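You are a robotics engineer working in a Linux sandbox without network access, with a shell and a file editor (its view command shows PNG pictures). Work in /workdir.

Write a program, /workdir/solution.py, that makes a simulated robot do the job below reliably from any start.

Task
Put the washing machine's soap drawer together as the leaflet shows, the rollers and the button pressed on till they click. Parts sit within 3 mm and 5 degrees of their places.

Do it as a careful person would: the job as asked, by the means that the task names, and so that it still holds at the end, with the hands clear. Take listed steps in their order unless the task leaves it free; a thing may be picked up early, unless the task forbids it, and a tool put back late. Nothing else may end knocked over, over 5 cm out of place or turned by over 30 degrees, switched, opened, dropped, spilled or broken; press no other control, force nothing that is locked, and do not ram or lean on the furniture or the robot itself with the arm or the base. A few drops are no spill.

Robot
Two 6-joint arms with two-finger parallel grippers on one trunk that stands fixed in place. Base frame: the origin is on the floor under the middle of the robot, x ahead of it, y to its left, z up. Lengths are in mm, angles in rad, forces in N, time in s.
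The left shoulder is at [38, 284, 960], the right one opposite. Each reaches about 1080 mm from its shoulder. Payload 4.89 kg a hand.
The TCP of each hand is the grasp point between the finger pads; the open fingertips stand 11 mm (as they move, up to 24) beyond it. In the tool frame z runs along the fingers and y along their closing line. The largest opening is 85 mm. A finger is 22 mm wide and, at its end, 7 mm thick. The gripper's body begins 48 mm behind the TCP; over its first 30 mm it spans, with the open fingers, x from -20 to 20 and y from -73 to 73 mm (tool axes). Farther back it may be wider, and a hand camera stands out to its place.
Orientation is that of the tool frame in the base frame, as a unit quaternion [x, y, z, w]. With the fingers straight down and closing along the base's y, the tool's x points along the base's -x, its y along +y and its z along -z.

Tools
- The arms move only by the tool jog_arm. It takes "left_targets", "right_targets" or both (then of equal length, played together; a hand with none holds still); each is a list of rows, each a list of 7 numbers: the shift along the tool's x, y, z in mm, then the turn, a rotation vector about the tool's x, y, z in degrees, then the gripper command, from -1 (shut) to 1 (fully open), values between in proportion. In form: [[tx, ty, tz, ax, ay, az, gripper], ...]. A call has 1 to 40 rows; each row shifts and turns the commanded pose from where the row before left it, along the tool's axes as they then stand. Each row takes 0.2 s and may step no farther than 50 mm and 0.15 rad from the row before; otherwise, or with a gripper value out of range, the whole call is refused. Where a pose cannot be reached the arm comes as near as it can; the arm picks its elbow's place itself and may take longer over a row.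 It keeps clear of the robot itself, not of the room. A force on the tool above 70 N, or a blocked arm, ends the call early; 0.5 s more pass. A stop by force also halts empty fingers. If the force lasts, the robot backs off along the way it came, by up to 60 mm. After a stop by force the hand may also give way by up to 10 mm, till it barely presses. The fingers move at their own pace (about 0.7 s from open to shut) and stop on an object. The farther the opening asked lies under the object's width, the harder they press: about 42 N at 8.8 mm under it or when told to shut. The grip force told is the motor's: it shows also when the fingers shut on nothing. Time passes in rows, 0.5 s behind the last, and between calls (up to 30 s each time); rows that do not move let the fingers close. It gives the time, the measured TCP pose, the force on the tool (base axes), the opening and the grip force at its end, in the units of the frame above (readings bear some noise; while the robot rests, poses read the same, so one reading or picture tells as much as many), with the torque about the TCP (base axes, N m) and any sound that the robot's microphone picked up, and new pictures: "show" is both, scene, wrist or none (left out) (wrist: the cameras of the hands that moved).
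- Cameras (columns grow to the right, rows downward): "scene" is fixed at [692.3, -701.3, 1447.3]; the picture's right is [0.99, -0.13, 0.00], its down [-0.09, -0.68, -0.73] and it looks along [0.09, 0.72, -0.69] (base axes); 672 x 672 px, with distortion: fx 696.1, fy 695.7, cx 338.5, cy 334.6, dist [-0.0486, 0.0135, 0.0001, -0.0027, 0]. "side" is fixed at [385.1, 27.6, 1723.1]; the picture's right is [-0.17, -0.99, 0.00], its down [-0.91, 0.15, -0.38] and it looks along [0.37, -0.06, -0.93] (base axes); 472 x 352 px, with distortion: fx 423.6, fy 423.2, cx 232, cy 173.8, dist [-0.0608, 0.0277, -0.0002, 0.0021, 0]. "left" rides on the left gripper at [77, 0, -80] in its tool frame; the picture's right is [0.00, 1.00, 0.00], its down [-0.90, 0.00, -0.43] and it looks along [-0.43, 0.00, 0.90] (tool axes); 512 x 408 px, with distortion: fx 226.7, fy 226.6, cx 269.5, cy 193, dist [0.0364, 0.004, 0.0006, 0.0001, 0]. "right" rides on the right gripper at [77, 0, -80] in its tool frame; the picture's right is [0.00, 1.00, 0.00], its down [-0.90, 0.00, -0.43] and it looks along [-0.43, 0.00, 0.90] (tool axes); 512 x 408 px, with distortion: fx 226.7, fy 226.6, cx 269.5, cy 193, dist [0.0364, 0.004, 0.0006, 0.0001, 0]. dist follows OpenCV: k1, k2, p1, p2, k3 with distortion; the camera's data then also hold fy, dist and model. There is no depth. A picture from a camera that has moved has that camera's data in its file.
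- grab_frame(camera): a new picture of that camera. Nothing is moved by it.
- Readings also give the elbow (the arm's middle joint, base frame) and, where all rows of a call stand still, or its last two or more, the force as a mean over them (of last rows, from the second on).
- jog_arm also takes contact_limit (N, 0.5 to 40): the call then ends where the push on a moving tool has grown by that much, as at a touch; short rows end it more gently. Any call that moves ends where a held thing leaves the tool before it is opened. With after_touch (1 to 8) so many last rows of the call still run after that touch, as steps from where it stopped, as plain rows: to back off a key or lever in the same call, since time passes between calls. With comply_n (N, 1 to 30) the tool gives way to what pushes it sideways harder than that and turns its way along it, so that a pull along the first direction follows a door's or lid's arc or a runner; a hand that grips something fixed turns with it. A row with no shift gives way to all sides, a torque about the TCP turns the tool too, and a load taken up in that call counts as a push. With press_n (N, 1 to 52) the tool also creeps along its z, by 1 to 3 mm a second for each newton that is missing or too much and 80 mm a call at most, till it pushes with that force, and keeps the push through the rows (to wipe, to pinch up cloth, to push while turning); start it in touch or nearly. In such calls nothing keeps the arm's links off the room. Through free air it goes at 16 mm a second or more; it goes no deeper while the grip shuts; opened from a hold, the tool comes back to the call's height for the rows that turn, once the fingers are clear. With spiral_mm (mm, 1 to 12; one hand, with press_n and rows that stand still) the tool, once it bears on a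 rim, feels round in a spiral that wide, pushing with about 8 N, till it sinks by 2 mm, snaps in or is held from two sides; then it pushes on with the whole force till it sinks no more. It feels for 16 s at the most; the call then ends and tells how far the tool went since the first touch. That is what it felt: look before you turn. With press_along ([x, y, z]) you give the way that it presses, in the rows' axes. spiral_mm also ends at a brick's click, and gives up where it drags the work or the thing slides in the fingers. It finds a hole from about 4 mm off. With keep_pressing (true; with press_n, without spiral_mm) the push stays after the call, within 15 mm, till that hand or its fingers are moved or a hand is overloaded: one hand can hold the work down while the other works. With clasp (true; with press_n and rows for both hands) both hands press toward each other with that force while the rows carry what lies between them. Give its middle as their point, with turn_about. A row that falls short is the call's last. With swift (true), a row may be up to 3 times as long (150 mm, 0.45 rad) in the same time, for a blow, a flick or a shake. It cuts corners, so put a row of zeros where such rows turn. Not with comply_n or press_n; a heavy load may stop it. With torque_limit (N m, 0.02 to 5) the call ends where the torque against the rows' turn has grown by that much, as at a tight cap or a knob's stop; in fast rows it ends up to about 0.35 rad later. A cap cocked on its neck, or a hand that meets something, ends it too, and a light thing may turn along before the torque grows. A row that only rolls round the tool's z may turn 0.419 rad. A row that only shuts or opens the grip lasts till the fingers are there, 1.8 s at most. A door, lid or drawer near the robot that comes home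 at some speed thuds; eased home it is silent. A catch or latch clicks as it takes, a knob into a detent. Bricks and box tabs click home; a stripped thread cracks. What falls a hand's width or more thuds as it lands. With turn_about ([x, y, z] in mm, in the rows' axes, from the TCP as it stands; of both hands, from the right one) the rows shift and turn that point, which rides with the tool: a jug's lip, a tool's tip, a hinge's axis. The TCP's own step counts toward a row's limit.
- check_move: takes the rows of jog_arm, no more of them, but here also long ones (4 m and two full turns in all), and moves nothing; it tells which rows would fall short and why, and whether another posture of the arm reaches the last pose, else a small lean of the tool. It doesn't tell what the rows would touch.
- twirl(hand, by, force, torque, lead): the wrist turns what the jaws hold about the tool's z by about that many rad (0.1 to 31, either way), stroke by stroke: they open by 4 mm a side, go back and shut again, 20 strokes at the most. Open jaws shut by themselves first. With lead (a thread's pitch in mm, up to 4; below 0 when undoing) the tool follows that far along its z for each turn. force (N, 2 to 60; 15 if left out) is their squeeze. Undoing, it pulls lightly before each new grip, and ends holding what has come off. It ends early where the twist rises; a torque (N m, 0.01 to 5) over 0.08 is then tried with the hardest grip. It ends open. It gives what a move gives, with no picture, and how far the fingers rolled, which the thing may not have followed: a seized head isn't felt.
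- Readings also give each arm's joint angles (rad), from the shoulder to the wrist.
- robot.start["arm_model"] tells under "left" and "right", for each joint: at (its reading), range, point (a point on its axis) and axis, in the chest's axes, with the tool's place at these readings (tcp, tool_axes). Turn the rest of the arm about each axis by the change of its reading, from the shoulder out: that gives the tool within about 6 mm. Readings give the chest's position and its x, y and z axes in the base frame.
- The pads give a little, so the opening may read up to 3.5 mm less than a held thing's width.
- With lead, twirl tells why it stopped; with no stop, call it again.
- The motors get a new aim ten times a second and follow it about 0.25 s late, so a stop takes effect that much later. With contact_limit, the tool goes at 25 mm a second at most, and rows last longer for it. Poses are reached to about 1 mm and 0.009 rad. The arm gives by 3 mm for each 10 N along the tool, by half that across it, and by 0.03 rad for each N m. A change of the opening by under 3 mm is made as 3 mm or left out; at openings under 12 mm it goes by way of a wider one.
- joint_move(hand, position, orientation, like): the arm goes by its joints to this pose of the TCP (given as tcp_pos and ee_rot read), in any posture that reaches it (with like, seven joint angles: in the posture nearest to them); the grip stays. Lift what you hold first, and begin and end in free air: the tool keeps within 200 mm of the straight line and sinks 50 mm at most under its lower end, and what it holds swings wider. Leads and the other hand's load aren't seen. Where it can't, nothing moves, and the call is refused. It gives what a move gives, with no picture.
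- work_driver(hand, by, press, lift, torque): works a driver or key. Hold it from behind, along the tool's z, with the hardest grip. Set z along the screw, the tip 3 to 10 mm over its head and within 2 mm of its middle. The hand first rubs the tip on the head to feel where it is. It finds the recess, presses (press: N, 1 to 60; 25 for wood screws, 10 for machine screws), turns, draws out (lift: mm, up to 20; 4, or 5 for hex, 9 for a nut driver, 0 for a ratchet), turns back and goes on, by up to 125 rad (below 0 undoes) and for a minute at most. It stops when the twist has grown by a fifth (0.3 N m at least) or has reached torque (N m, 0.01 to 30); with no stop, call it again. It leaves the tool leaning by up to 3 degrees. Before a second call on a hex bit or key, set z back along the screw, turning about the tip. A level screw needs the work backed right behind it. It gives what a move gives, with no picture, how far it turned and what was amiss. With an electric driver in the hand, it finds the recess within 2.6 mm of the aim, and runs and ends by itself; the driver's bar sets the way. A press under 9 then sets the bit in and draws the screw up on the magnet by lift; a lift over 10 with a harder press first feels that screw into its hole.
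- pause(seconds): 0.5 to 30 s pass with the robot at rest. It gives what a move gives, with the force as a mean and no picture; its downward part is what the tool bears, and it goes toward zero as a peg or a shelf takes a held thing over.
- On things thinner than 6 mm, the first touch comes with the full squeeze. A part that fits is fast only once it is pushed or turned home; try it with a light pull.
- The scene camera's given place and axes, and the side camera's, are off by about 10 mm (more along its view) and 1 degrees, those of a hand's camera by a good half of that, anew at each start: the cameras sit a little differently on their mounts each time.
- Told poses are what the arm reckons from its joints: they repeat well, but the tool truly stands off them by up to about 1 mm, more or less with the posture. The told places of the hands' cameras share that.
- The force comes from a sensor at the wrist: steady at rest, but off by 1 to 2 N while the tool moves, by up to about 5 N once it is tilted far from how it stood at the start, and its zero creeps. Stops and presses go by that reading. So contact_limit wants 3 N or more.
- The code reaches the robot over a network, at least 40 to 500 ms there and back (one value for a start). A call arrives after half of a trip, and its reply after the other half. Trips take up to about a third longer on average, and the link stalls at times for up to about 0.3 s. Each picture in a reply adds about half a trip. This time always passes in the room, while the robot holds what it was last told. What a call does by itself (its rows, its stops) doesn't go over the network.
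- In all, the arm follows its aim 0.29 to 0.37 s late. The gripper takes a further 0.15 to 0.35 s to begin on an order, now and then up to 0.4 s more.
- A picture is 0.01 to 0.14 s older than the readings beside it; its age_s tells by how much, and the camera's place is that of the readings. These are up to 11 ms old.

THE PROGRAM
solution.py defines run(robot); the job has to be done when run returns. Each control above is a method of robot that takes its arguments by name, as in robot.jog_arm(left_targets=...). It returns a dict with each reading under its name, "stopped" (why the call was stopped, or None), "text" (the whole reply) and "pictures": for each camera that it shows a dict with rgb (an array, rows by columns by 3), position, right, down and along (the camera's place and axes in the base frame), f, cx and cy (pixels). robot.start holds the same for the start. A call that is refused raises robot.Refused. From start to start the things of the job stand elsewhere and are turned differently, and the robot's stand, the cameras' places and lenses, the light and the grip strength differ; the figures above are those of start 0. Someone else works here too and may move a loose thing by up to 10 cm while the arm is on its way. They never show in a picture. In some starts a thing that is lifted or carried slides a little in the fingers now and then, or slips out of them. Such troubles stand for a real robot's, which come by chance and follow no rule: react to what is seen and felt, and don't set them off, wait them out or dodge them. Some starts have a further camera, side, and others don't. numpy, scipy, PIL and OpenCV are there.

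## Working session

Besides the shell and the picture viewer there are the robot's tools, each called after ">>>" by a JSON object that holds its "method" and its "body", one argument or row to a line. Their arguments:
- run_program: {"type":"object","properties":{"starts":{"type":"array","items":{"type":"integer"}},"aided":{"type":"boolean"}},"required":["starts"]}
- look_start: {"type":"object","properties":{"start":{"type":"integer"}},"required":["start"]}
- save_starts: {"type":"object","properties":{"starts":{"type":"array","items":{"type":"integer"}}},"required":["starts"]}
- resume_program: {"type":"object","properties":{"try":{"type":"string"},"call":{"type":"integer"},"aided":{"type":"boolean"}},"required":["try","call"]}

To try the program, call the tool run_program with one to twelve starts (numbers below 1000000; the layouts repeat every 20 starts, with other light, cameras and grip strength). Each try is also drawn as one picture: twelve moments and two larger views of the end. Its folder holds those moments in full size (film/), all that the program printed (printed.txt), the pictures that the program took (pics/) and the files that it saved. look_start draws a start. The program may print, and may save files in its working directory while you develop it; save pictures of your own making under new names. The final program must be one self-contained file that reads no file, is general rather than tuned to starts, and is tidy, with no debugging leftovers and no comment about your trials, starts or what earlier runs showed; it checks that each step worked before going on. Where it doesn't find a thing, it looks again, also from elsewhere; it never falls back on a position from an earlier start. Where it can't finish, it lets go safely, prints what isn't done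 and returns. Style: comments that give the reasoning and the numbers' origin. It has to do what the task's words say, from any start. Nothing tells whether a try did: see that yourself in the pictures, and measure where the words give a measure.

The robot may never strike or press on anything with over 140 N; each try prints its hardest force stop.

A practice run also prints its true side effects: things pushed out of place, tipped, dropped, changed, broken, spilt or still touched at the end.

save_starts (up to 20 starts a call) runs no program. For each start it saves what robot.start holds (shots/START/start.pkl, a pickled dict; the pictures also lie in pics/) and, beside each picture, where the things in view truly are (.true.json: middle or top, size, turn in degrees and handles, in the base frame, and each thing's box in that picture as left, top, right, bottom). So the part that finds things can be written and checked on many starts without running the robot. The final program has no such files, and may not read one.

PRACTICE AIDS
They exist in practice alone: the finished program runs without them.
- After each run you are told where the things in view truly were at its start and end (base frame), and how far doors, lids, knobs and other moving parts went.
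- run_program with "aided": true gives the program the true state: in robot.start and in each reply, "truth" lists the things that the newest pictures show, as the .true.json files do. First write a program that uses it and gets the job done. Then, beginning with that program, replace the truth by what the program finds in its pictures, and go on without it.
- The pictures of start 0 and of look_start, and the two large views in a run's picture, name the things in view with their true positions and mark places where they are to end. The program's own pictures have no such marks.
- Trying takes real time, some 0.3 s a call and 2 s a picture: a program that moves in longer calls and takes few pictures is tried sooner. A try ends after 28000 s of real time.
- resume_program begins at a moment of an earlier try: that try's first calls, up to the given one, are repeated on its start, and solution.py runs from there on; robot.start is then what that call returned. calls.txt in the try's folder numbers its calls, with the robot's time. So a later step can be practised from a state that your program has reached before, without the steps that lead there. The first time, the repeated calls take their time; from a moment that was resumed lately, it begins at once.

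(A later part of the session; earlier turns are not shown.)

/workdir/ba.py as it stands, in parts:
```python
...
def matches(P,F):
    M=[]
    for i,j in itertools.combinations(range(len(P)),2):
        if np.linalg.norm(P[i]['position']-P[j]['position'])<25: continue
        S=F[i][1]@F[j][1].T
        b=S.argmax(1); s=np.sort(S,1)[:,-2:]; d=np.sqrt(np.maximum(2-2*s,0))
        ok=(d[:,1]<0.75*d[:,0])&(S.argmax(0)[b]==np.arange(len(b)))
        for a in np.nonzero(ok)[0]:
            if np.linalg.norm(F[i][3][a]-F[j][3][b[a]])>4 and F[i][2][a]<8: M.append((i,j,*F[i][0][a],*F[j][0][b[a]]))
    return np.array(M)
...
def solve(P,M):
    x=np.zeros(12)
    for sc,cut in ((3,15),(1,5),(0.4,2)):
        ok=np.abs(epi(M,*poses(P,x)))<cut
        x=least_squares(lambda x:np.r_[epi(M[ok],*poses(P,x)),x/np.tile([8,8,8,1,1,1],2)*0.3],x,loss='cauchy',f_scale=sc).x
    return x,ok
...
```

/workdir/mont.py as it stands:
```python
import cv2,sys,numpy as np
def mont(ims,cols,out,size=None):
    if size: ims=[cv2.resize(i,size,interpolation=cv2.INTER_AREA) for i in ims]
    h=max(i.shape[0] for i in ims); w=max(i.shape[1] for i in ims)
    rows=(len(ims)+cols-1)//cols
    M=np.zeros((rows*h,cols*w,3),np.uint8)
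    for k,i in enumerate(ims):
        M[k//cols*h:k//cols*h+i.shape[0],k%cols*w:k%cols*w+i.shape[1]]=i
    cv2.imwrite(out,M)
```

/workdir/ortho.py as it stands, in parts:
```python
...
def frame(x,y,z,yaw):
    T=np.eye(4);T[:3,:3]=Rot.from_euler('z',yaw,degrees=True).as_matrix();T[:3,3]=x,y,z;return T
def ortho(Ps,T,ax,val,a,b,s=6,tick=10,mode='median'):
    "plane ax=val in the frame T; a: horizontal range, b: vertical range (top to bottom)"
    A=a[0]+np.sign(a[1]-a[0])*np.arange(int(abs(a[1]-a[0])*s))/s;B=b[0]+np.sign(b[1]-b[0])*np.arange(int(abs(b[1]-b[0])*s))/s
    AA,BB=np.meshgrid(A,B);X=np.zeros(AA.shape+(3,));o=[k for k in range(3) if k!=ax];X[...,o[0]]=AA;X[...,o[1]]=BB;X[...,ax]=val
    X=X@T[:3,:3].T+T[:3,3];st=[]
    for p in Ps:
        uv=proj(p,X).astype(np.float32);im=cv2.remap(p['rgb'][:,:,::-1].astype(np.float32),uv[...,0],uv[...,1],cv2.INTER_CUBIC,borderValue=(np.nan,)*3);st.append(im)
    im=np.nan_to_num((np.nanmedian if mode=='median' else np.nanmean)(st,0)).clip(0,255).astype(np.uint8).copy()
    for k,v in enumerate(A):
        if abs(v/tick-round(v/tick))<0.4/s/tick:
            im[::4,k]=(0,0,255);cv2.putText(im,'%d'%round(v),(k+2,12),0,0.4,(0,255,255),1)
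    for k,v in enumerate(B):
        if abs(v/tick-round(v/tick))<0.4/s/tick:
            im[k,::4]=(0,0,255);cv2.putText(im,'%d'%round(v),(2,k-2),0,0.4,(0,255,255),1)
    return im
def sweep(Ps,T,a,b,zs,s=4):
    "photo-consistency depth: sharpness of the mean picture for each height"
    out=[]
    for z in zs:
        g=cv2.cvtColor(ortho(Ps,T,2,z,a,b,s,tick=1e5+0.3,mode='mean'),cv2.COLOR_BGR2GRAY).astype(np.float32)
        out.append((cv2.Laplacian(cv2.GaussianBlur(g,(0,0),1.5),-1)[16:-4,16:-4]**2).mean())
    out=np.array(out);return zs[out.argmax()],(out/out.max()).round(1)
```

View /workdir/v/a.png

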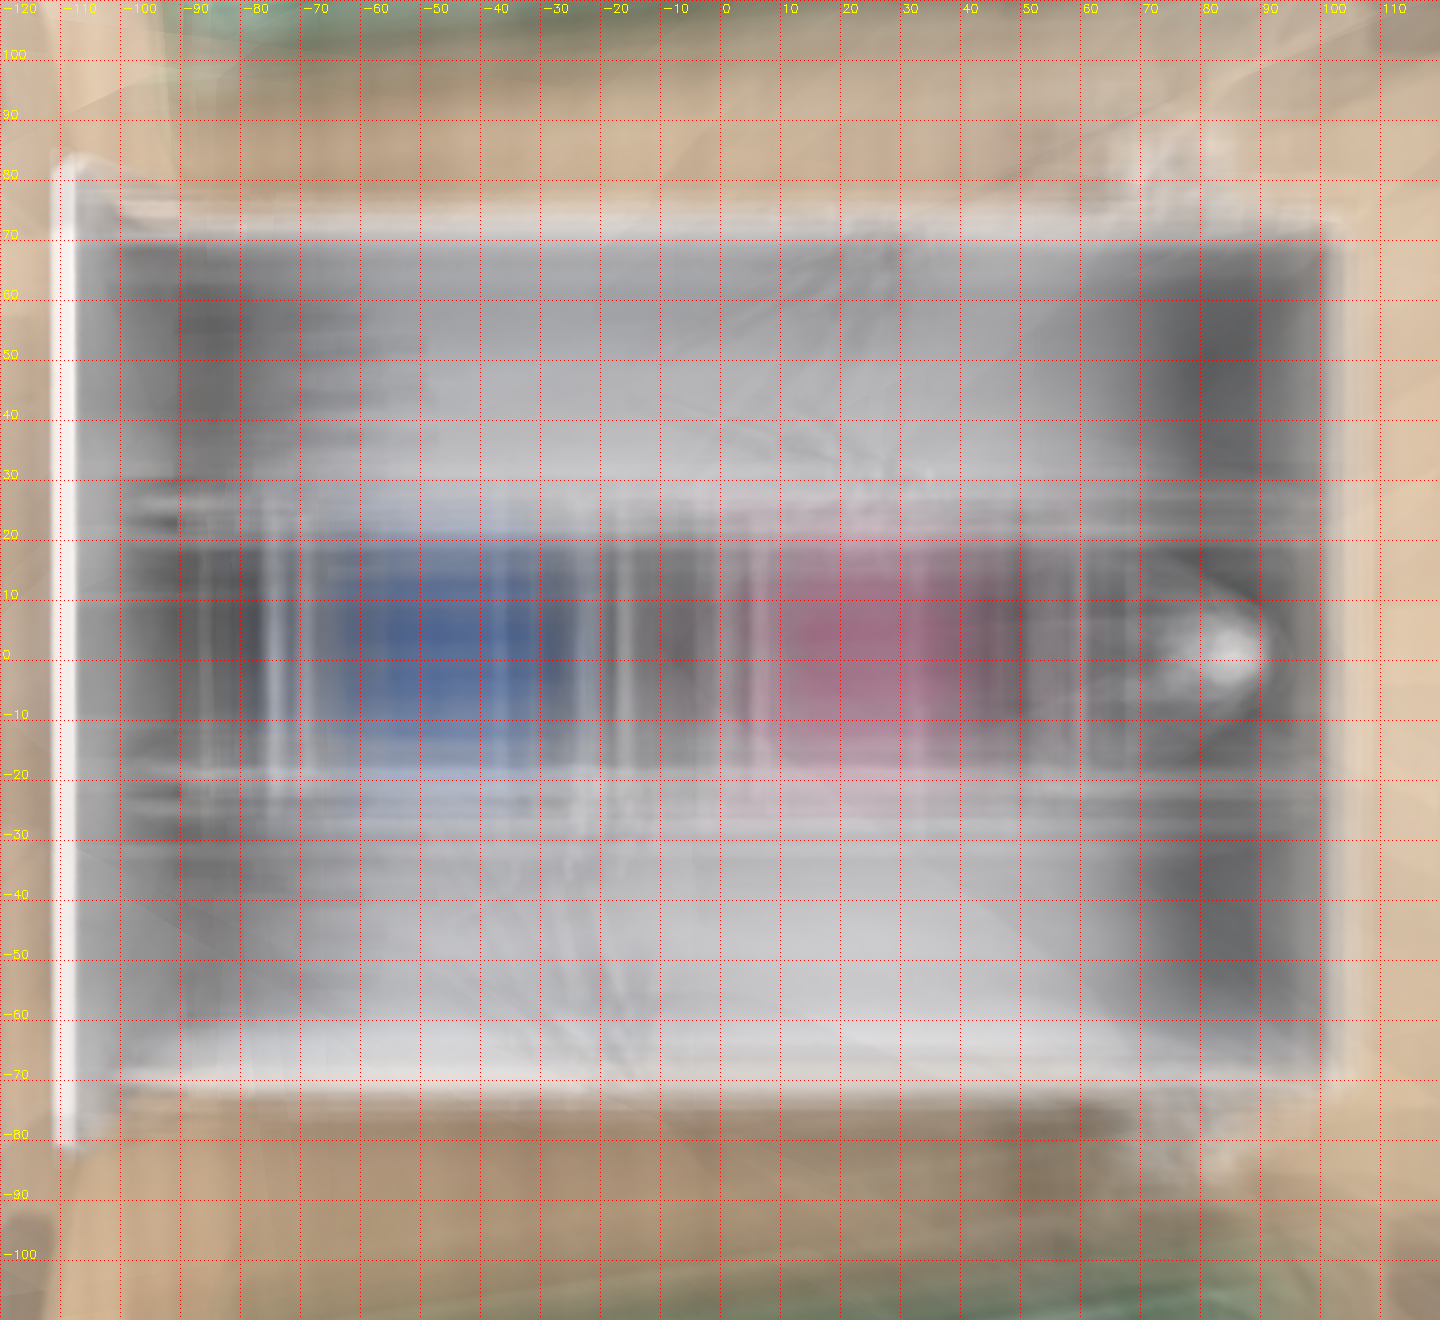

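```bash
cd /workdir; free -m; cat /sys/fs/cgroup/memory.max 2>/dev/null; python3 - <<'E'
s=open('ortho.py').read()
s=s.replace("st=[]\n","S=0;N=0\n").replace("st.append(im)","ok=np.isfinite(im)&(np.nan_to_num(im).max(-1,keepdims=True)>dark);S=S+np.where(ok,im,0);N=N+ok.astype(np.float32)")
s=s.replace("np.nan_to_num((np.nanmedian if mode=='median' else np.nanmean)(st,0))","(S/np.maximum(N,1))").replace("mode='median')","mode='mean',dark=55)")
open('ortho.py','w').write(s)
E
python3 -W ignore -c "
from ortho import *
P=pickle.load(open('P12.pkl','rb'))
T=frame(729.3,17.5,740,-1)
S=[p for p in P if p['tag'].startswith('shell')]
s=6;a=(-120,120);b=(110,-110)
A={z:ortho(S,T,2,z,a,b,s) for z in (40,34,26,22,4)}
im=A[40].copy()
def cp(z,u0,u1,v0,v1): sl=np.s_[int((110-v1)*s):int((110-v0)*s),int((u0+120)*s):int((u1+120)*s)]; im[sl]=A[z][sl]
cp(34,-106,106,-55,55);cp(26,-106,75,-20,20);cp(22,70,118,82,110);cp(22,70,118,-110,-82);cp(4,-72,-20,-20,20);cp(4,4,56,-20,20);cp(4,-90,-55,40,62);cp(4,-90,-55,-62,-40)
cv2.imwrite('v/a2.png',im)
" && echo ok
```

```text
               total        used        free      shared  buff/cache   available
Mem:            3984         255        3820          13          64        3729
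Swap:              0           0           0
ok
```

View /workdir/v/a2.png

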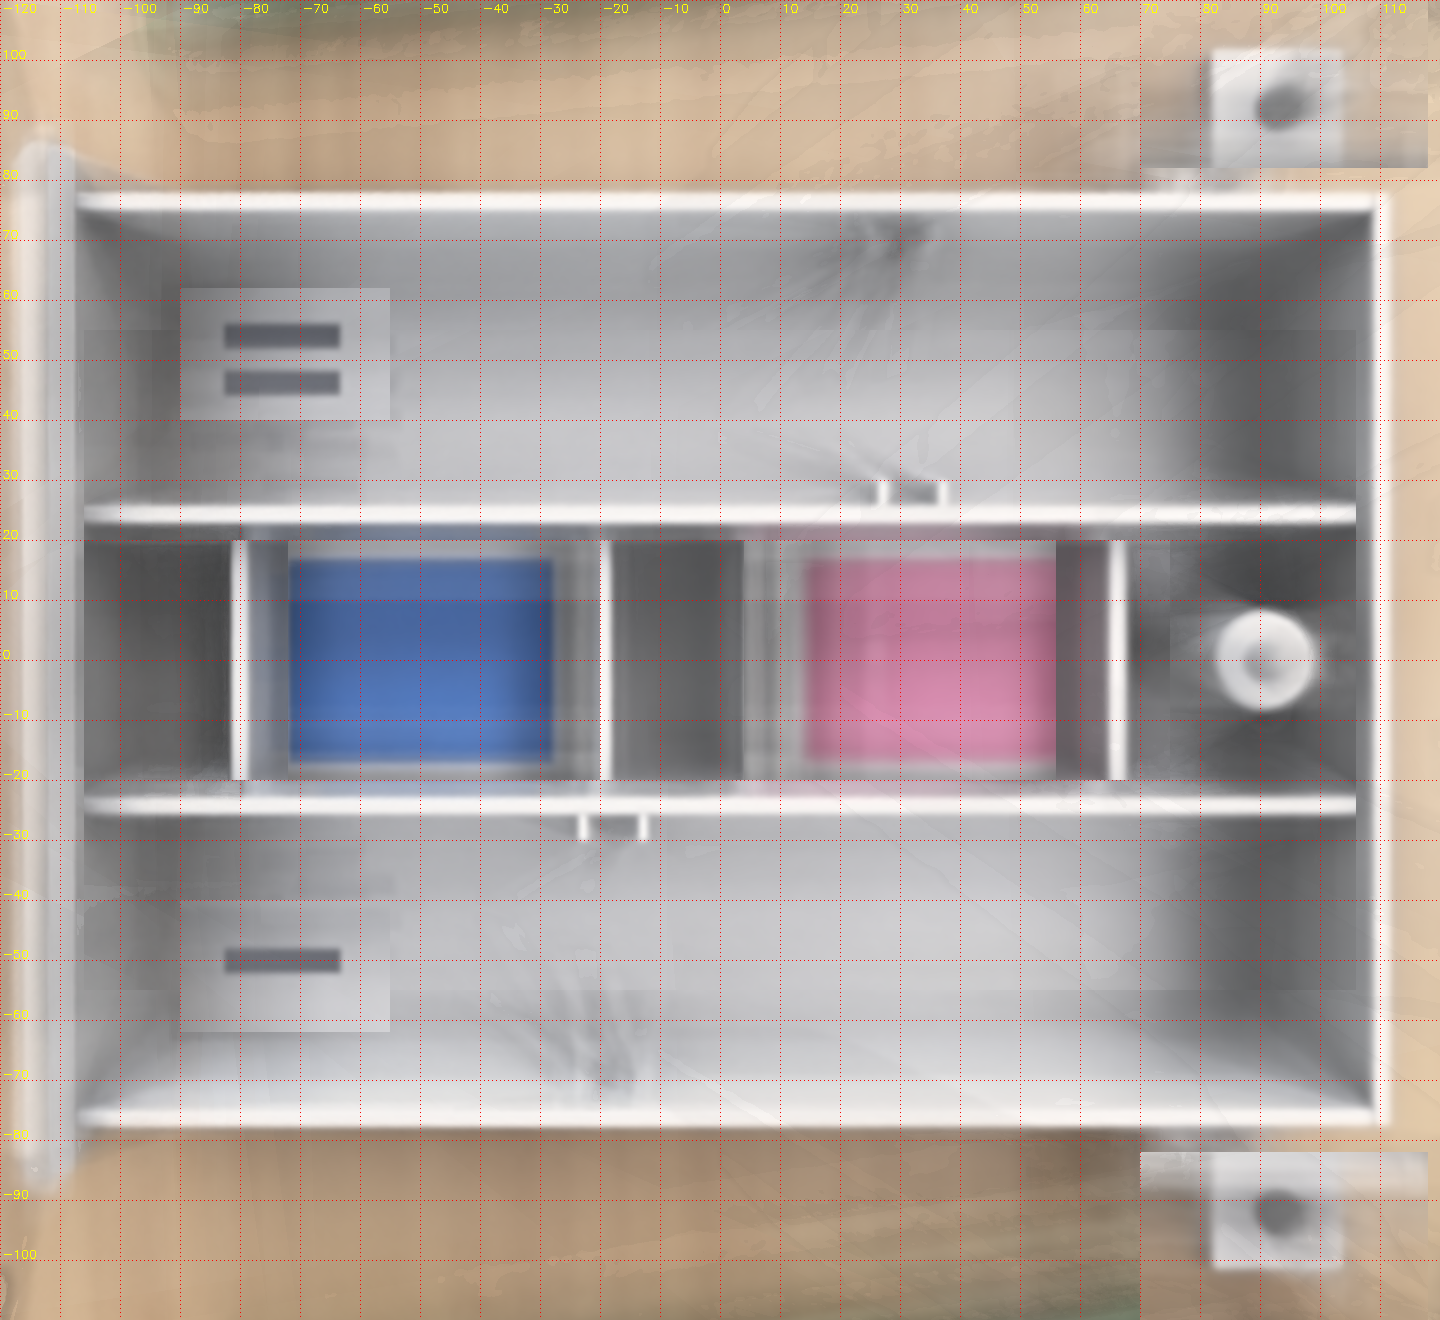

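```bash
cd /workdir; python3 -W ignore -c "
from ortho import *
from mont import *
P=pickle.load(open('P12.pkl','rb'))
ims=[]
T=frame(814,219,744,4);S=[P[i] for i in (24,25,26,27,28,29,30)]
print('post',sweep(S,T,(-10,8),(10,-8),np.arange(15,46,1.)))
ims.append(ortho(S,T,2,44,(-35,35),(30,-30),8,5,dark=0))
ims.append(ortho(S[:3],T,2,30,(-35,35),(30,-30),8,5,dark=0))
T=frame(726,213,744,4);S=[P[i] for i in (27,28,29,30,31,32)]
ims.append(ortho(S,T,2,13,(-35,35),(30,-30),8,5,dark=0))
ims.append(ortho([P[32],P[29]],T,1,-22,(-35,35),(30,-30),8,5,dark=0))
T=frame(759,-283,744,8);S=[P[i] for i in (43,47,51,55)]
ims.append(ortho(S[:3],T,0,-2,(-35,35),(60,0),8,5,dark=0))
T=frame(746,-184,744,8)
ims.append(ortho(S[:3],T,0,-2,(-35,35),(60,0),8,5,dark=0))
mont(ims,3,'v/a.png')
ims=[]
T=frame(821,-225,744,8)
S=[P[i] for i in (58,59,60,61,62,63,64,65,57,54)]
for n,a,b in (('top',(-20,10),(60,-60)),('hook',(0,20),(100,70)),('hook',(0,20),(-66,-100)),('ledge',(1,18),(60,-60))): print(n,sweep(S,T,a,b,np.arange(35,72,1.)))
ims.append(ortho(S,T,2,68,(-20,20),(105,-105),5,5))
ims.append(ortho(S,T,2,57,(-20,20),(105,-105),5,5))
ims.append(ortho([P[i] for i in (59,64,65)],T,0,10.5,(-105,105),(75,-5),5,5))
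ims.append(ortho([P[i] for i in (43,47,51,55)],T,0,-10.5,(-105,105),(75,-5),5,5))
ims[0]=np.ascontiguousarray(np.rot90(ims[0]));ims[1]=np.ascontiguousarray(np.rot90(ims[1]))
cv2.imwrite('v/b.png',np.vstack(ims))
"
```

```text
post (np.float64(33.0), array([0.2, 0.2, 0.2, 0.3, 0.3, 0.3, 0.4, 0.5, 0.4, 0.5, 0.7, 0.5, 0.6, 0.6, 0.6, 0.5, 0.5, 0.6, 1. , 1. , 0.6, 0.5, 0.4, 0.3, 0.3, 0.3, 0.2, 0.2, 0.2, 0.1, 0.1], dtype=float32))
top (np.float64(66.0), array([0.6, 0.6, 0.6, 0.6, 0.6, 0.6, 0.5, 0.5, 0.5, 0.5, 0.4, 0.5, 0.5, 0.5, 0.6, 0.6, 0.6, 0.7, 0.8, 0.8, 0.7, 0.7, 0.7, 0.7, 0.8, 0.8, 0.8, 0.8, 0.7, 0.7, 0.9, 1. , 0.9, 0.8, 0.7, 0.7, 0.7],
      dtype=float32))
hook (np.float64(53.0), array([0.5, 0.6, 0.6, 0.6, 0.6, 0.5, 0.5, 0.5, 0.5, 0.5, 0.4, 0.4, 0.4, 0.5, 0.5, 0.6, 0.6, 0.8, 1. , 1. , 0.7, 0.4, 0.3, 0.3, 0.3, 0.3, 0.3, 0.3, 0.3, 0.3, 0.3, 0.3, 0.3, 0.4, 0.4, 0.4, 0.3],
      dtype=float32))
hook (np.float64(52.0), array([0.4, 0.4, 0.4, 0.4, 0.4, 0.4, 0.4, 0.4, 0.4, 0.4, 0.4, 0.4, 0.5, 0.5, 0.6, 0.8, 0.9, 1. , 1. , 0.8, 0.6, 0.5, 0.5, 0.4, 0.3, 0.3, 0.3, 0.3, 0.3, 0.3, 0.3, 0.3, 0.3, 0.3, 0.3, 0.3, 0.3],
      dtype=float32))
ledge (np.float64(53.0), array([0.4, 0.5, 0.5, 0.5, 0.5, 0.4, 0.4, 0.4, 0.4, 0.4, 0.4, 0.4, 0.4, 0.5, 0.5, 0.7, 0.8, 1. , 1. , 0.8, 0.6, 0.4, 0.3, 0.3, 0.3, 0.3, 0.3, 0.3, 0.3, 0.3, 0.3, 0.3, 0.4, 0.4, 0.4, 0.4, 0.4],
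      dtype=float32))
```

View /workdir/v/a.png

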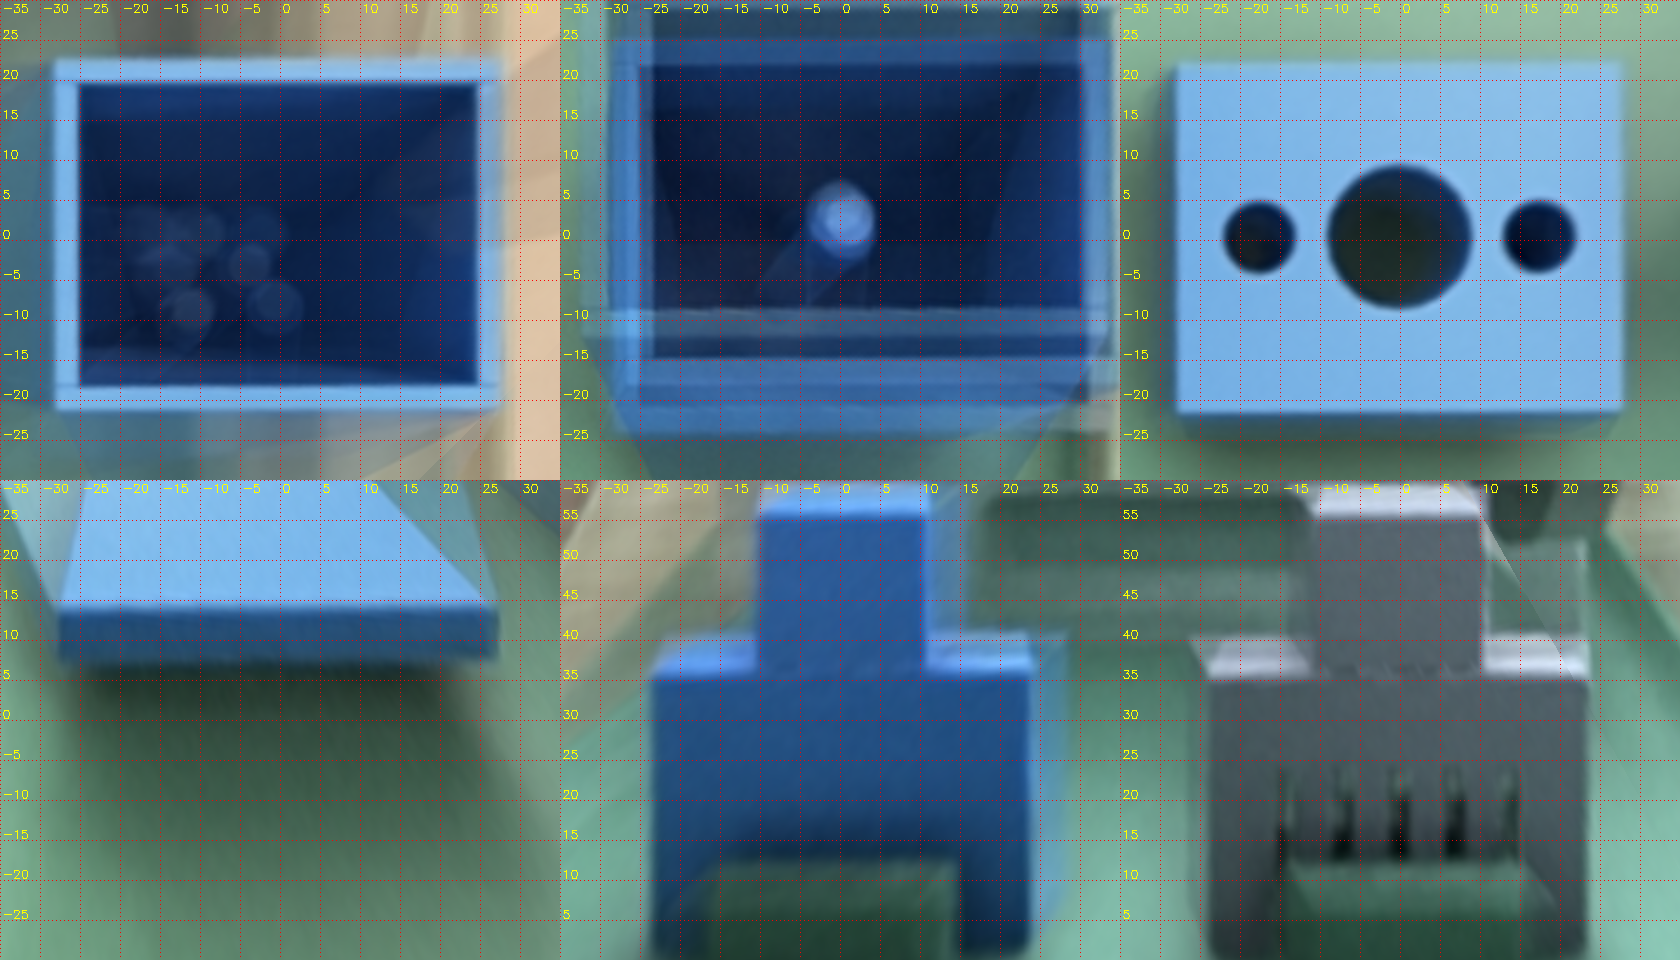

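View /workdir/v/b.png

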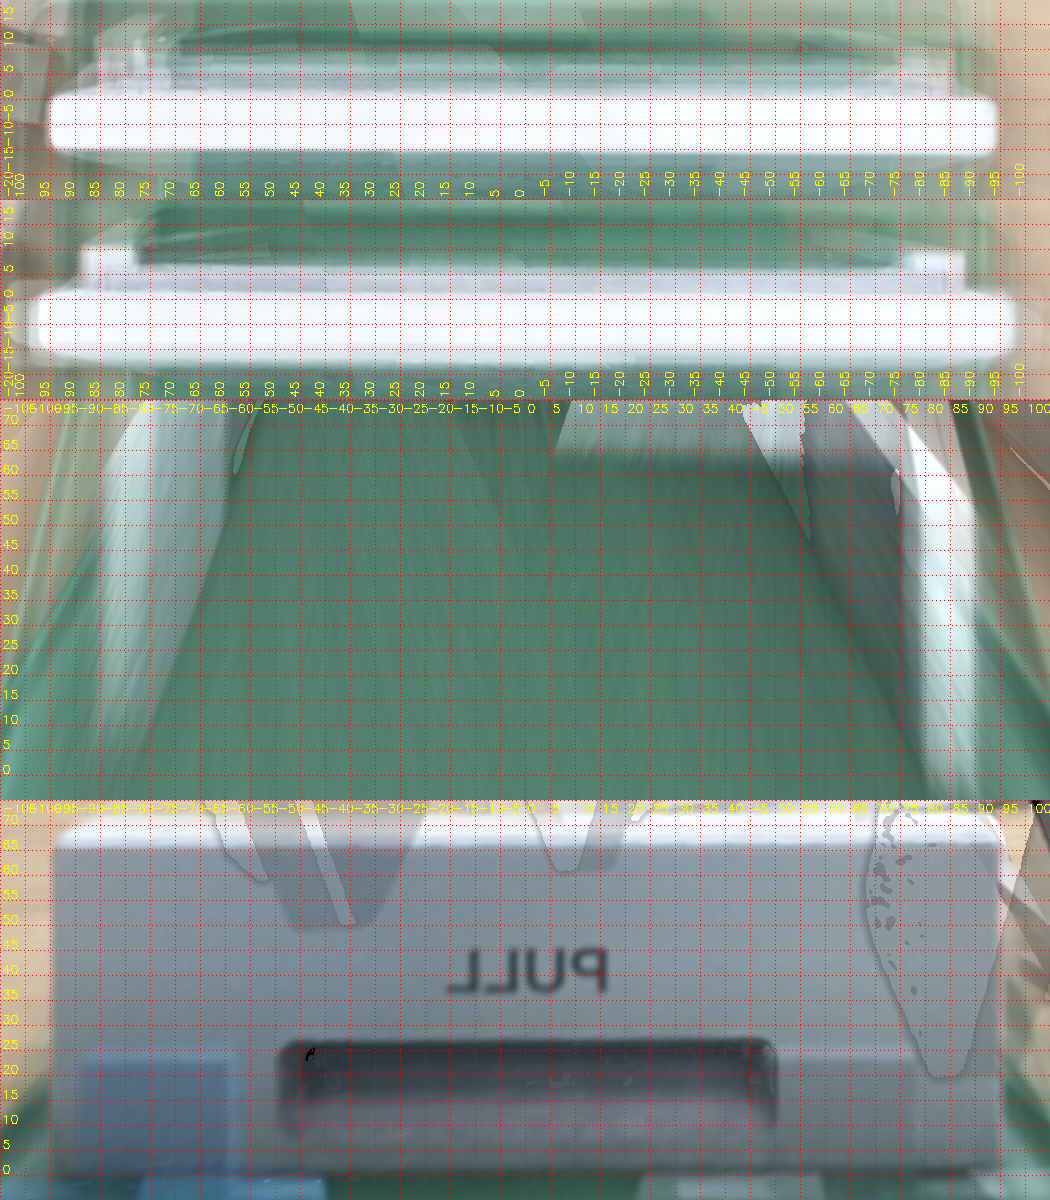

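```bash
mkdir -p /workdir/src; cd /workdir; cat > src/a_geom.py <<'E'
import itertools
import math

import cv2
import numpy as np
from scipy.optimize import least_squares
from scipy.spatial import ConvexHull
from scipy.spatial.transform import Rotation

# ---------------------------------------------------------------------------
# Poses are 4 x 4 matrices; lengths are in mm and angles in degrees.
# ---------------------------------------------------------------------------

UP = np.array([0.0, 0.0, 1.0])


def shift(x=0.0, y=0.0, z=0.0):
    pose = np.eye(4)
    pose[:3, 3] = x, y, z
    return pose


def turn(x=0.0, y=0.0, z=0.0):
    """A turn by the rotation vector (x, y, z)."""
    pose = np.eye(4)
    pose[:3, :3] = Rotation.from_rotvec([x, y, z], degrees=True).as_matrix()
    return pose


def inv(pose):
    return np.linalg.inv(pose)


def apply(pose, points):
    return np.asarray(points, float) @ pose[:3, :3].T + pose[:3, 3]


def rotvec(matrix):
    return Rotation.from_matrix(matrix[:3, :3]).as_rotvec(degrees=True)


def yaw_of(pose):
    return math.degrees(math.atan2(pose[1, 0] - pose[0, 1], pose[0, 0] + pose[1, 1]))


def tilt_of(pose):
    return math.degrees(math.acos(np.clip(pose[2, 2], -1, 1)))


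def nudged(pose, step, pivot):
    """The pose turned by step[3:] about the pivot and shifted by step[:3], in outer axes."""
    return shift(*(pivot + step[:3])) @ turn(*step[3:]) @ shift(*-pivot) @ pose


def step_between(start, end, point):
    """The step for nudged() that takes start to end; the pivot is this point of the body."""
    return np.r_[apply(end, point) - apply(start, point), rotvec(end @ inv(start))]


def unit(vectors):
    vectors = np.asarray(vectors, float)
    return vectors / np.maximum(np.linalg.norm(vectors, axis=-1, keepdims=True), 1e-9)


# ---------------------------------------------------------------------------
# Shapes: unions of convex solids, with points sampled along their edges
# ---------------------------------------------------------------------------

def box(xs, ys, zs):
    return np.array(list(itertools.product(xs, ys, zs)), float)


def ring(radius, z, x=0.0, y=0.0, count=32):
    angles = np.arange(count) * 2 * np.pi / count
    return np.c_[x + radius * np.cos(angles), y + radius * np.sin(angles), np.full(count, z)]


def lathe(*profile, x=0.0, y=0.0, count=32):
    """An upright round solid through these (radius, height) pairs."""
    return np.vstack([ring(radius, z, x, y, count) for radius, z in profile])


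def rectangle(xs, ys, z):
    return np.array([[xs[0], ys[0], z], [xs[1], ys[0], z], [xs[1], ys[1], z], [xs[0], ys[1], z]], float)


def mirrored(*solids, axis=1):
    """The solids together with their mirror images."""
    return list(solids) + [solid * np.where(np.arange(3) == axis, -1, 1) for solid in solids]


def along(start, end, spacing):
    count = max(1, round(np.linalg.norm(end - start) / spacing))
    return start + (np.arange(count)[:, None] + 0.5) / count * (end - start)


class Shape:
    """Convex solids, each given by its corners, and flat marks (holes, labels) as closed outlines."""

    def __init__(self, solids, marks=(), spacing=2.5):
        hulls = [ConvexHull(corners) for corners in solids]
        self.planes = [np.unique(hull.equations.round(5), axis=0) for hull in hulls]
        self.corners = np.vstack(solids)
        self.middle = (self.corners.min(0) + self.corners.max(0)) / 2
        self.radius = np.linalg.norm(self.corners - self.middle, axis=1).max()
        edges, skin = [], []
        for hull in hulls:
            for facet, neighbours in enumerate(hull.neighbors):
                corners, normal = hull.points[hull.simplices[facet]], hull.equations[facet, :3]
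                skin += self._cover(corners, normal, 2 * spacing)
                for opposite, other in enumerate(neighbours):
                    other_normal = hull.equations[other, :3]
                    if other > facet and normal @ other_normal < 0.9999:
                        start, end = np.delete(corners, opposite, 0)
                        edges += [(point, unit(end - start), normal, other_normal)
                                  for point in along(start, end, spacing)]
        # Where solids join there is no edge to see: a real one has air on three sides.
        edges = np.array(edges)
        point, first, second = edges[:, 0], edges[:, 2], edges[:, 3]
        out, across = unit(first + second), unit(first - second)
        for side in (out, out + 0.3 * across, out - 0.3 * across, across + 0.05 * out, -across + 0.05 * out):
            edges[self.depth(point + 0.3 * side) > -0.001] = np.nan
        edges = list(edges[np.isfinite(edges).all((1, 2))])
        for outline, normal in marks:
            for start, end in zip(outline, np.roll(outline, -1, 0)):
                edges += [(point, unit(end - start), normal, normal) for point in along(start, end, spacing)]
        self.points, self.tangents, self.first, self.second = np.array(edges, float).transpose(1, 0, 2)
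        bend = (self.first * self.second).sum(1)
        self.is_mark = bend > 0.9999
        self.is_smooth = (bend > 0.85) & ~self.is_mark  # facets of a round face show only in outline
        skin = np.array(skin)
        skin = skin[self.depth(skin[:, 0] + 0.3 * skin[:, 1]) < 0]
        self.skin, self.skin_normals = skin[:, 0], skin[:, 1]

    @staticmethod
    def _cover(corners, normal, spacing):
        """Points spread evenly over a triangle (by a low-discrepancy sequence), with its normal."""
        sides = corners[1:] - corners[0]
        count = max(1, round(np.linalg.norm(np.cross(*sides)) / 2 / spacing ** 2))
        shares = (0.33 + np.arange(count)[:, None] * [0.7549, 0.5698]) % 1
        shares = np.where(shares.sum(1, keepdims=True) > 1, 1 - shares, shares)
        return [(corners[0] + share @ sides, normal) for share in shares]

    def depth(self, points):
        """How deep each point lies in the shape; below zero, about how far off it is."""
        return np.max([-(points @ planes[:, :3].T + planes[:, 3]).max(1) for planes in self.planes], 0)

    def hides(self, eye, points, grow=-0.15):
        """Which lines of sight pass through the shape, made fatter by grow."""
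        hidden = np.zeros(len(points), bool)
        for planes in self.planes:
            at_eye = planes[:, :3] @ eye + planes[:, 3] - grow
            slope = (points - eye) @ planes[:, :3].T
            crossing = -at_eye / np.where(np.abs(slope) < 1e-9, 1e-9, slope)
            enters = np.where(slope <= -1e-9, crossing, 0).max(1)
            leaves = np.where(slope > -1e-9, crossing, 1).min(1)
            hidden |= np.maximum(enters, 0) < np.minimum(leaves, 1)
        return hidden

    def edges_seen(self, eye):
        """Indices of the edge points that show from this place in the shape's own frame."""
        sight = unit(eye - self.points)
        first, second = (sight * self.first).sum(1), (sight * self.second).sum(1)
        facing = np.where(self.is_smooth, first * second < 0, np.maximum(first, second) > 0.03)
        chosen = np.flatnonzero(facing & (np.abs((sight * self.tangents).sum(1)) < 0.97))
        return chosen[~self.hides(eye, self.points[chosen])]

    def skin_seen(self, eye):
        chosen = np.flatnonzero((unit(eye - self.skin) * self.skin_normals).sum(1) > 0.2)
        return self.skin[chosen[~self.hides(eye, self.skin[chosen])]]

E
cat > src/b_parts.py <<'E'

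# ---------------------------------------------------------------------------
# The kit. Sizes were measured in close pictures from the hand cameras. Each frame has its
# origin in the middle of the foot; once assembled, all have x from the drawer's front to its
# rear, y to the left and z up.
# ---------------------------------------------------------------------------

FLOOR = 4.0                                 # thickness of the shell's floor and of the trays
POCKETS = {"blue": -50.0, "pink": 36.0}     # x of the pockets with the coloured labels
PINS = ((92.0, 92.0), (92.0, -92.0))        # the rollers' pins
POST = (90.0, 0.0)                          # the button's pin

SHELL = Shape(
    [box((-112, -108), (-82, 82), (0, 50)), box((-108, 112), (-78, 78), (0, FLOOR)),
     box((109, 112), (-78, 78), (0, 40)), lathe((8.5, 0), (8.5, 36), x=POST[0]),
     lathe((4, 36), (4, 45), x=POST[0], count=16)]
    + mirrored(box((-108, 112), (75, 78), (0, 40)), box((-108, 112), (22.7, 25.7), (0, 34)),
               box((82, 102), (78, 102), (18, 22)), lathe((4, 22), (4, 31), x=92, y=92, count=16))
    + [box((x + side * 28.7, x + side * 31.7), (-23, 23), (0, 26)) for x in POCKETS.values() for side in (-1, 1)],
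    marks=[(rectangle((x - 22, x + 22), (-17, 17), FLOOR + 0.1), UP) for x in POCKETS.values()],
    spacing=4.0)
INSERT = Shape([box((-28, 28), (-22, 22), (0, 3)), lathe((4, 0), (4, 33), (3, 34), count=16)]
               + mirrored(box((-28, 28), (19, 22), (0, 44))) + mirrored(box((25, 28), (-22, 22), (0, 44)), axis=0))
TUBE = Shape([lathe((8, 0), (8, 59), (7, 60))], spacing=2.0)
COVER = Shape([box((-28, 28), (-22, 22), (7, 13)), box((-24.5, 24.5), (-18.5, 18.5), (0, 7))],
              marks=[(ring(9, 13, count=24), UP), (ring(4.5, 13, 17.5, count=12), UP),
                     (ring(4.5, 13, -17.5, count=12), UP)])
PLATE = Shape([box((-2, 2), (-24, 24), (0, 36)), box((-2, 2), (-11, 11), (0, 56))], spacing=2.0)
ROLLER = Shape([lathe((9, 0), (9, 13.5), (7.5, 15))], spacing=2.0)
BUTTON = Shape([lathe((11, 0), (11, 14.5), (9.5, 16))], spacing=2.0)
PANEL = Shape([box((-10.5, 1.5), (-96, 96), (0, 68)), box((1.5, 6.5), (-88, 88), (50, 53))]
              + mirrored(box((1.5, 10.5), (83, 88), (0, 53)), box((6.5, 10.5), (77, 88), (0, 53))),
              spacing=4.0)

E
cat > src/c_vision.py <<'E'

# ---------------------------------------------------------------------------
# Seeing
# ---------------------------------------------------------------------------

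def tip_of(width):
    """How far the fingertips stand beyond the TCP: they swing on 57 mm links, 11 (open) to 24."""
    return 24 - 57 + math.sqrt(57 ** 2 - (width / 2 - 6.3) ** 2)


def hand_solids(width):
    """The gripper at this opening, in the tool frame: tapered pads, knuckles and body."""
    inner, tip = width / 2, tip_of(width)
    pad = np.vstack([box((-11, 11), (inner, inner + 7), (tip,)), box((-11, 11), (inner, inner + 15), (tip - 38,))])
    knuckle = np.vstack([box((-14, 14), (inner, inner + 22), (tip - 38,)),
                         box((-20, 20), (0.3 * inner + 4, 0.6 * inner + 48), (-62,))])
    return mirrored(pad, knuckle) + [box((-20, 20), (-0.3 * inner - 61, 0.3 * inner + 61), (-140, -55))]


HAND_SHAPES = {}


def hand_shape(width):
    width = round(width)
    if width not in HAND_SHAPES:
        HAND_SHAPES[width] = Shape(hand_solids(width), spacing=3.0)
    return HAND_SHAPES[width]


class View:
    """A picture from a hand's camera. The hand's mount corrects the camera's told place."""

    def __init__(self, picture, hand, tool, width):
        self.rgb = picture["rgb"].astype(np.float32)
        self.focal = np.array([picture["f"], picture.get("fy", picture["f"])])
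        self.centre = np.array([picture["cx"], picture["cy"]])
        self.dist = picture.get("dist", np.zeros(5))
        self.told = shift(*picture["position"])
        axes = np.c_[picture["right"], picture["down"], picture["along"]]
        self.told[:3, :3] = Rotation.from_matrix(axes).as_matrix()
        self.hand, self.tool, self.width = hand, tool, width

    @property
    def camera(self):
        return self.told @ self.hand.mount

    def project(self, points):
        local = apply(inv(self.camera), points)
        x, y = np.moveaxis(local[..., :2] / np.maximum(local[..., 2:], 1.0), -1, 0)
        k1, k2, p1, p2 = self.dist[:4]
        r2 = np.minimum(x * x + y * y, 9.0)
        scale = 1 + k1 * r2 + k2 * r2 * r2
        return np.stack([x * scale + 2 * p1 * x * y + p2 * (r2 + 2 * x * x),
                         y * scale + 2 * p2 * x * y + p1 * (r2 + 2 * y * y)], -1) * self.focal + self.centre

    def sample(self, pixels, image=None):
        pixels = np.clip(pixels, -9, 9999).astype(np.float32)
        return cv2.remap(self.rgb if image is None else image, pixels[..., 0], pixels[..., 1],
                         cv2.INTER_LINEAR, borderMode=cv2.BORDER_REPLICATE)

    def shows(self, points, others=()):
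        """Which points lie in the picture, behind neither the gripper nor one of the (shape, pose)."""
        pixels = self.project(points)
        seen = ((pixels > 4) & (pixels < np.array(self.rgb.shape[1::-1]) - 5)).all(1)
        eye = self.camera[:3, 3]
        for shape, pose, grow in [(hand_shape(self.width), self.tool, 1.5)] + [(*other, -0.15) for other in others]:
            into = inv(pose)
            seen[seen] = ~shape.hides(apply(into, eye), apply(into, points[seen]), grow)
        return seen


def measure_edges(shape, pose, view, reach, others=()):
    """Looks across each visible edge point, reach pixels either way, for the step in colour.

    Returns the points, the directions across them in the picture, how far off each step lies
    and its height.
    """
    eye = apply(inv(pose), view.camera[:3, 3])
    chosen = shape.edges_seen(eye)
    chosen = chosen[view.shows(apply(pose, shape.points[chosen]), others)]
    if not len(chosen):
        return np.zeros((0, 3)), np.zeros((0, 2)), np.zeros(0), np.zeros(0)
    local, tangents = shape.points[chosen], shape.tangents[chosen]
    points = apply(pose, local)
    pixels = view.project(points)
    lengthwise = unit(view.project(apply(pose, local + 0.1 * tangents)) - pixels)
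    across = lengthwise[:, ::-1] * [1, -1]

    # The light comes from above, so an upward face is brighter than the wall or gap beside it.
    # That tells apart the two sides of a thin wall, which lie only a few pixels from each other.
    first, second, up = shape.first[chosen], shape.second[chosen], pose[2, :3]
    swap = (second @ up > first @ up)[:, None]
    upper, lower = np.where(swap, second, first), np.where(swap, first, second)
    inward = upper * (upper * lower).sum(1, keepdims=True) - lower
    bright_side = np.sign(((view.project(apply(pose, local + 0.1 * inward)) - pixels) * across).sum(1))
    over_wall = (unit(eye - local) * lower).sum(1) > 0.1
    over_self = shape.hides(eye, local + 60 * unit(local - eye) - 0.6 * unit(inward))
    bright_side *= (upper @ up > 0.9) & ~shape.is_mark[chosen] & ~shape.is_smooth[chosen] & (over_wall | over_self)

    offsets = np.arange(-reach - 1.5, reach + 1.6, 0.5)
    line = pixels[:, None] + offsets[:, None] * across[:, None]
    profile = sum(view.sample(line + k * lengthwise[:, None]) for k in (-1, 0, 1)) / 3
    slope = (profile[:, 4:] - profile[:, :-4] + 2 * (profile[:, 3:-1] - profile[:, 1:-3])) / 4
    offsets = offsets[2:-2]
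    height = np.linalg.norm(slope, axis=2)
    height[slope.sum(2) * bright_side[:, None] < 0] = 0
    before, middle, after = height[:, :-2], height[:, 1:-1], height[:, 2:]
    merit = np.where((middle >= before) & (middle > after), np.sqrt(middle), 0) / (1 + (offsets[1:-1] / reach) ** 2)
    rows, best = np.arange(len(merit)), merit.argmax(1)
    before, middle, after = before[rows, best], middle[rows, best], after[rows, best]
    fraction = 0.5 * (after - before) / np.maximum(2 * middle - before - after, 1e-6)
    return points, across, offsets[1:-1][best] + 0.5 * np.clip(fraction, -1, 1), middle * (merit[rows, best] > 0)


class Fit:
    """A pose fitted to edges.

    sigma gives how far the pose may stray from the guess: in mm along, then in degrees about,
    the given axes. quality is the share of the visible edge points that were found in place.
    """

    def __init__(self, shape, guess, views, sigma, reaches=(5, 3, 2), others=(), axes=np.eye(3), prior=None):
        spin = np.kron(np.eye(2), axes)
        stiffness = spin @ np.diag(1 / np.square(sigma)) @ spin.T
        prior = guess if prior is None else prior
        self.pose, self.quality, self.count = guess, 0.0, 0
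        self.information = np.zeros((6, 6))
        for reach in np.repeat(reaches, 2):
            pivot = apply(self.pose, shape.middle)
            slopes, misses, heights = [], [], []
            for view in views:
                points, across, miss, height = measure_edges(shape, self.pose, view, reach, others)
                moves = np.stack([view.project(points + 0.1 * axis) - view.project(points) for axis in np.eye(3)], 1)
                per_mm = (moves * across[:, None]).sum(2) / 0.1
                slopes.append(np.c_[per_mm, np.radians(np.cross(points - pivot, per_mm))])
                misses.append(miss)
                heights.append(height)
            slopes, misses, heights = np.vstack(slopes), np.concatenate(misses), np.concatenate(heights)
            if len(misses) < 10:
                self.quality, self.count = 0.0, 0
                return
            strayed = step_between(prior, self.pose, shape.middle)
            step = np.zeros(6)
            for _ in range(4):
                # Neighbouring points err alike, so each counts as if it were a pixel off.
                left = misses - slopes @ step
                weights = np.clip((heights - 2) / 12, 0, 1) / (1 + (left / (0.25 * reach)) ** 2)
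                self.information = slopes.T @ (slopes * weights[:, None])
                step = np.linalg.solve(self.information + stiffness, slopes.T @ (weights * misses) - stiffness @ strayed)
            self.pose = nudged(self.pose, step, pivot)
            self.count = len(misses)
            self.quality = float(np.mean((np.abs(misses - slopes @ step) < 0.9) & (heights > 5)))

E
cat > dev.py <<'E'
import glob,pickle,sys,time,types
for f in sorted(glob.glob('/workdir/src/*.py')): exec(compile(open(f).read(),f,'exec'))
from mont import mont
np.set_printoptions(precision=2,suppress=True,linewidth=200)
class H:
    def __init__(s): s.mount=np.eye(4)
def mkview(p,hands):
    T=shift(*p['tcp']);T[:3,:3]=p['R'];return View(p,hands[p['hand']],T,p['w'])
def draw(view,items,s=2,crop=None,reach=2,hand=False):
    im=cv2.resize(view.rgb[:,:,::-1].clip(0,255).astype(np.uint8),None,fx=s,fy=s,interpolation=cv2.INTER_CUBIC)
    allp=[]
    for sh,pose in items:
        pts,ac,miss,h=measure_edges(sh,pose,view,reach,[o for o in items if o[1] is not pose])
        if not len(pts): continue
        for q,m,hh in zip(view.project(pts),miss,h):
            c=(0,255,0) if abs(m)<0.9 and hh>5 else (0,0,255);allp.append(q)
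            cv2.circle(im,tuple(((q+0.5)*s-0.5).round().astype(int).tolist()),1,c,-1)
    if hand:
        sh=hand_shape(view.width)
        for q in view.project(apply(view.tool,sh.points[sh.edges_seen(apply(inv(view.tool),view.camera[:3,3]))])): cv2.circle(im,tuple(((q+0.5)*s-0.5).round().astype(int).tolist()),1,(0,255,255),-1)
    if crop and allp:
        c=((np.min(allp,0)+np.max(allp,0))/2*s).astype(int);im=cv2.getRectSubPix(im,(crop,crop),(float(c[0]),float(c[1])))
    return np.ascontiguousarray(im[::-1,::-1])
def ps(T): return '(%.2f %.2f %.2f) yaw %.2f rv %s'%(*T[:3,3],yaw_of(T),rotvec(T@turn(0,0,-yaw_of(T)))[:2])
E
cat > t1.py <<'E'
from dev import *
P=pickle.load(open('P12.pkl','rb'));hands={'left':H(),'right':H()}
for h,x in (('left',[-1.665,-5.9,12.431,-0.21,-0.375,0.006]),('right',[1.706,5.947,6.007,-0.036,-0.3,-0.037])): hands[h].mount=shift(*x[:3])@turn(*x[3:])
V=[mkview(p,hands) for p in P]
g=shift(729.3,17.5,740)@turn(0,0,-1)
print(len(SHELL.points),len(SHELL.skin))
F={}
for i,p in enumerate(P):
    if p['tag'].startswith('shell'):
        t=time.time();f=Fit(SHELL,g,[V[i]],[10,10,10,3,3,3]);F[i]=f;print(i,p['hand'][0],ps(f.pose),'q %.2f'%f.quality,f.count,'%.2fs'%(time.time()-t))
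mont([draw(V[i],[(SHELL,F[i].pose)],hand=True) for i in (1,22,17,34)],2,'v/a.png')
E
python3 t1.py
```

```text
1713 2942
0 l (729.02 17.61 739.40) yaw -0.99 rv [-0.02  0.05] q 0.92 792 0.08s
1 l (729.40 17.64 739.44) yaw -0.96 rv [-0.1  -0.02] q 0.88 852 0.06s
2 l (728.97 17.61 739.52) yaw -0.97 rv [-0.02  0.03] q 0.94 867 0.06s
3 l (729.16 17.55 739.62) yaw -1.01 rv [-0.   0.1] q 0.92 806 0.06s
4 l (728.77 17.48 739.22) yaw -0.98 rv [-0.06  0.06] q 0.94 866 0.06s
5 l (729.10 17.68 739.51) yaw -1.02 rv [-0.02  0.04] q 0.92 789 0.06s
6 l (729.23 18.00 739.58) yaw -1.00 rv [0.05 0.06] q 0.93 854 0.06s
7 l (729.09 18.05 739.64) yaw -0.97 rv [0.15 0.09] q 0.95 864 0.06s
8 l (729.33 17.92 739.64) yaw -0.95 rv [0.05 0.05] q 0.93 862 0.06s
9 l (729.19 17.51 739.51) yaw -1.01 rv [0.05 0.12] q 0.92 755 0.05s
10 l (728.84 18.37 738.85) yaw -0.96 rv [0.04 0.21] q 0.92 784 0.05s
11 l (729.43 17.33 739.74) yaw -1.00 rv [0.03 0.05] q 0.93 718 0.05s
12 l (729.12 17.80 739.47) yaw -1.00 rv [0.01 0.14] q 0.95 722 0.05s
13 l (729.21 17.66 739.23) yaw -0.97 rv [0.02 0.12] q 0.92 791 0.05s
14 l (729.64 17.59 739.36) yaw -1.06 rv [-0.3   0.28] q 0.86 313 0.04s
15 l (729.43 17.43 739.56) yaw -0.94 rv [ 0.06 -0.03] q 0.80 344 0.04s
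16 l (729.36 17.38 740.07) yaw -0.96 rv [ 0.12 -0.03] q 0.80 352 0.04s
17 l (729.14 17.73 739.91) yaw -0.94 rv [0.09 0.11] q 0.88 450 0.04s
18 l (729.28 18.11 739.59) yaw -1.00 rv [0.05 0.13] q 0.90 493 0.04s
19 l (729.27 17.90 739.85) yaw -1.03 rv [0.07 0.06] q 0.90 594 0.05s
20 l (729.35 17.61 739.78) yaw -1.00 rv [0.08 0.06] q 0.91 560 0.04s
21 l (729.37 17.75 739.92) yaw -0.99 rv [0.02 0.06] q 0.94 623 0.05s
22 l (729.41 17.68 739.65) yaw -0.98 rv [0.11 0.03] q 0.95 769 0.05s
23 l (729.55 18.30 739.47) yaw -1.05 rv [0.08 0.08] q 0.94 612 0.05s
33 r (729.51 17.30 739.38) yaw -1.01 rv [-0.13  0.02] q 0.87 775 0.05s
34 r (729.45 17.68 739.50) yaw -0.99 rv [0.1  0.03] q 0.88 848 0.05s
35 r (729.50 17.88 739.50) yaw -0.97 rv [0.17 0.04] q 0.88 837 0.05s
36 r (729.48 17.60 739.26) yaw -0.94 rv [-0.16 -0.19] q 0.85 848 0.05s
37 r (729.50 17.72 739.35) yaw -0.97 rv [-0.16  0.03] q 0.81 838 0.05s
38 r (729.72 17.64 739.18) yaw -1.04 rv [-0.08  0.12] q 0.86 723 0.05s
39 r (729.13 17.74 739.53) yaw -0.98 rv [-0.01  0.16] q 0.94 711 0.05s
40 r (729.49 17.97 739.67) yaw -0.99 rv [ 0.03 -0.  ] q 0.90 698 0.04s
41 r (729.12 17.65 739.60) yaw -1.06 rv [-0.03  0.11] q 0.86 698 0.05s
```

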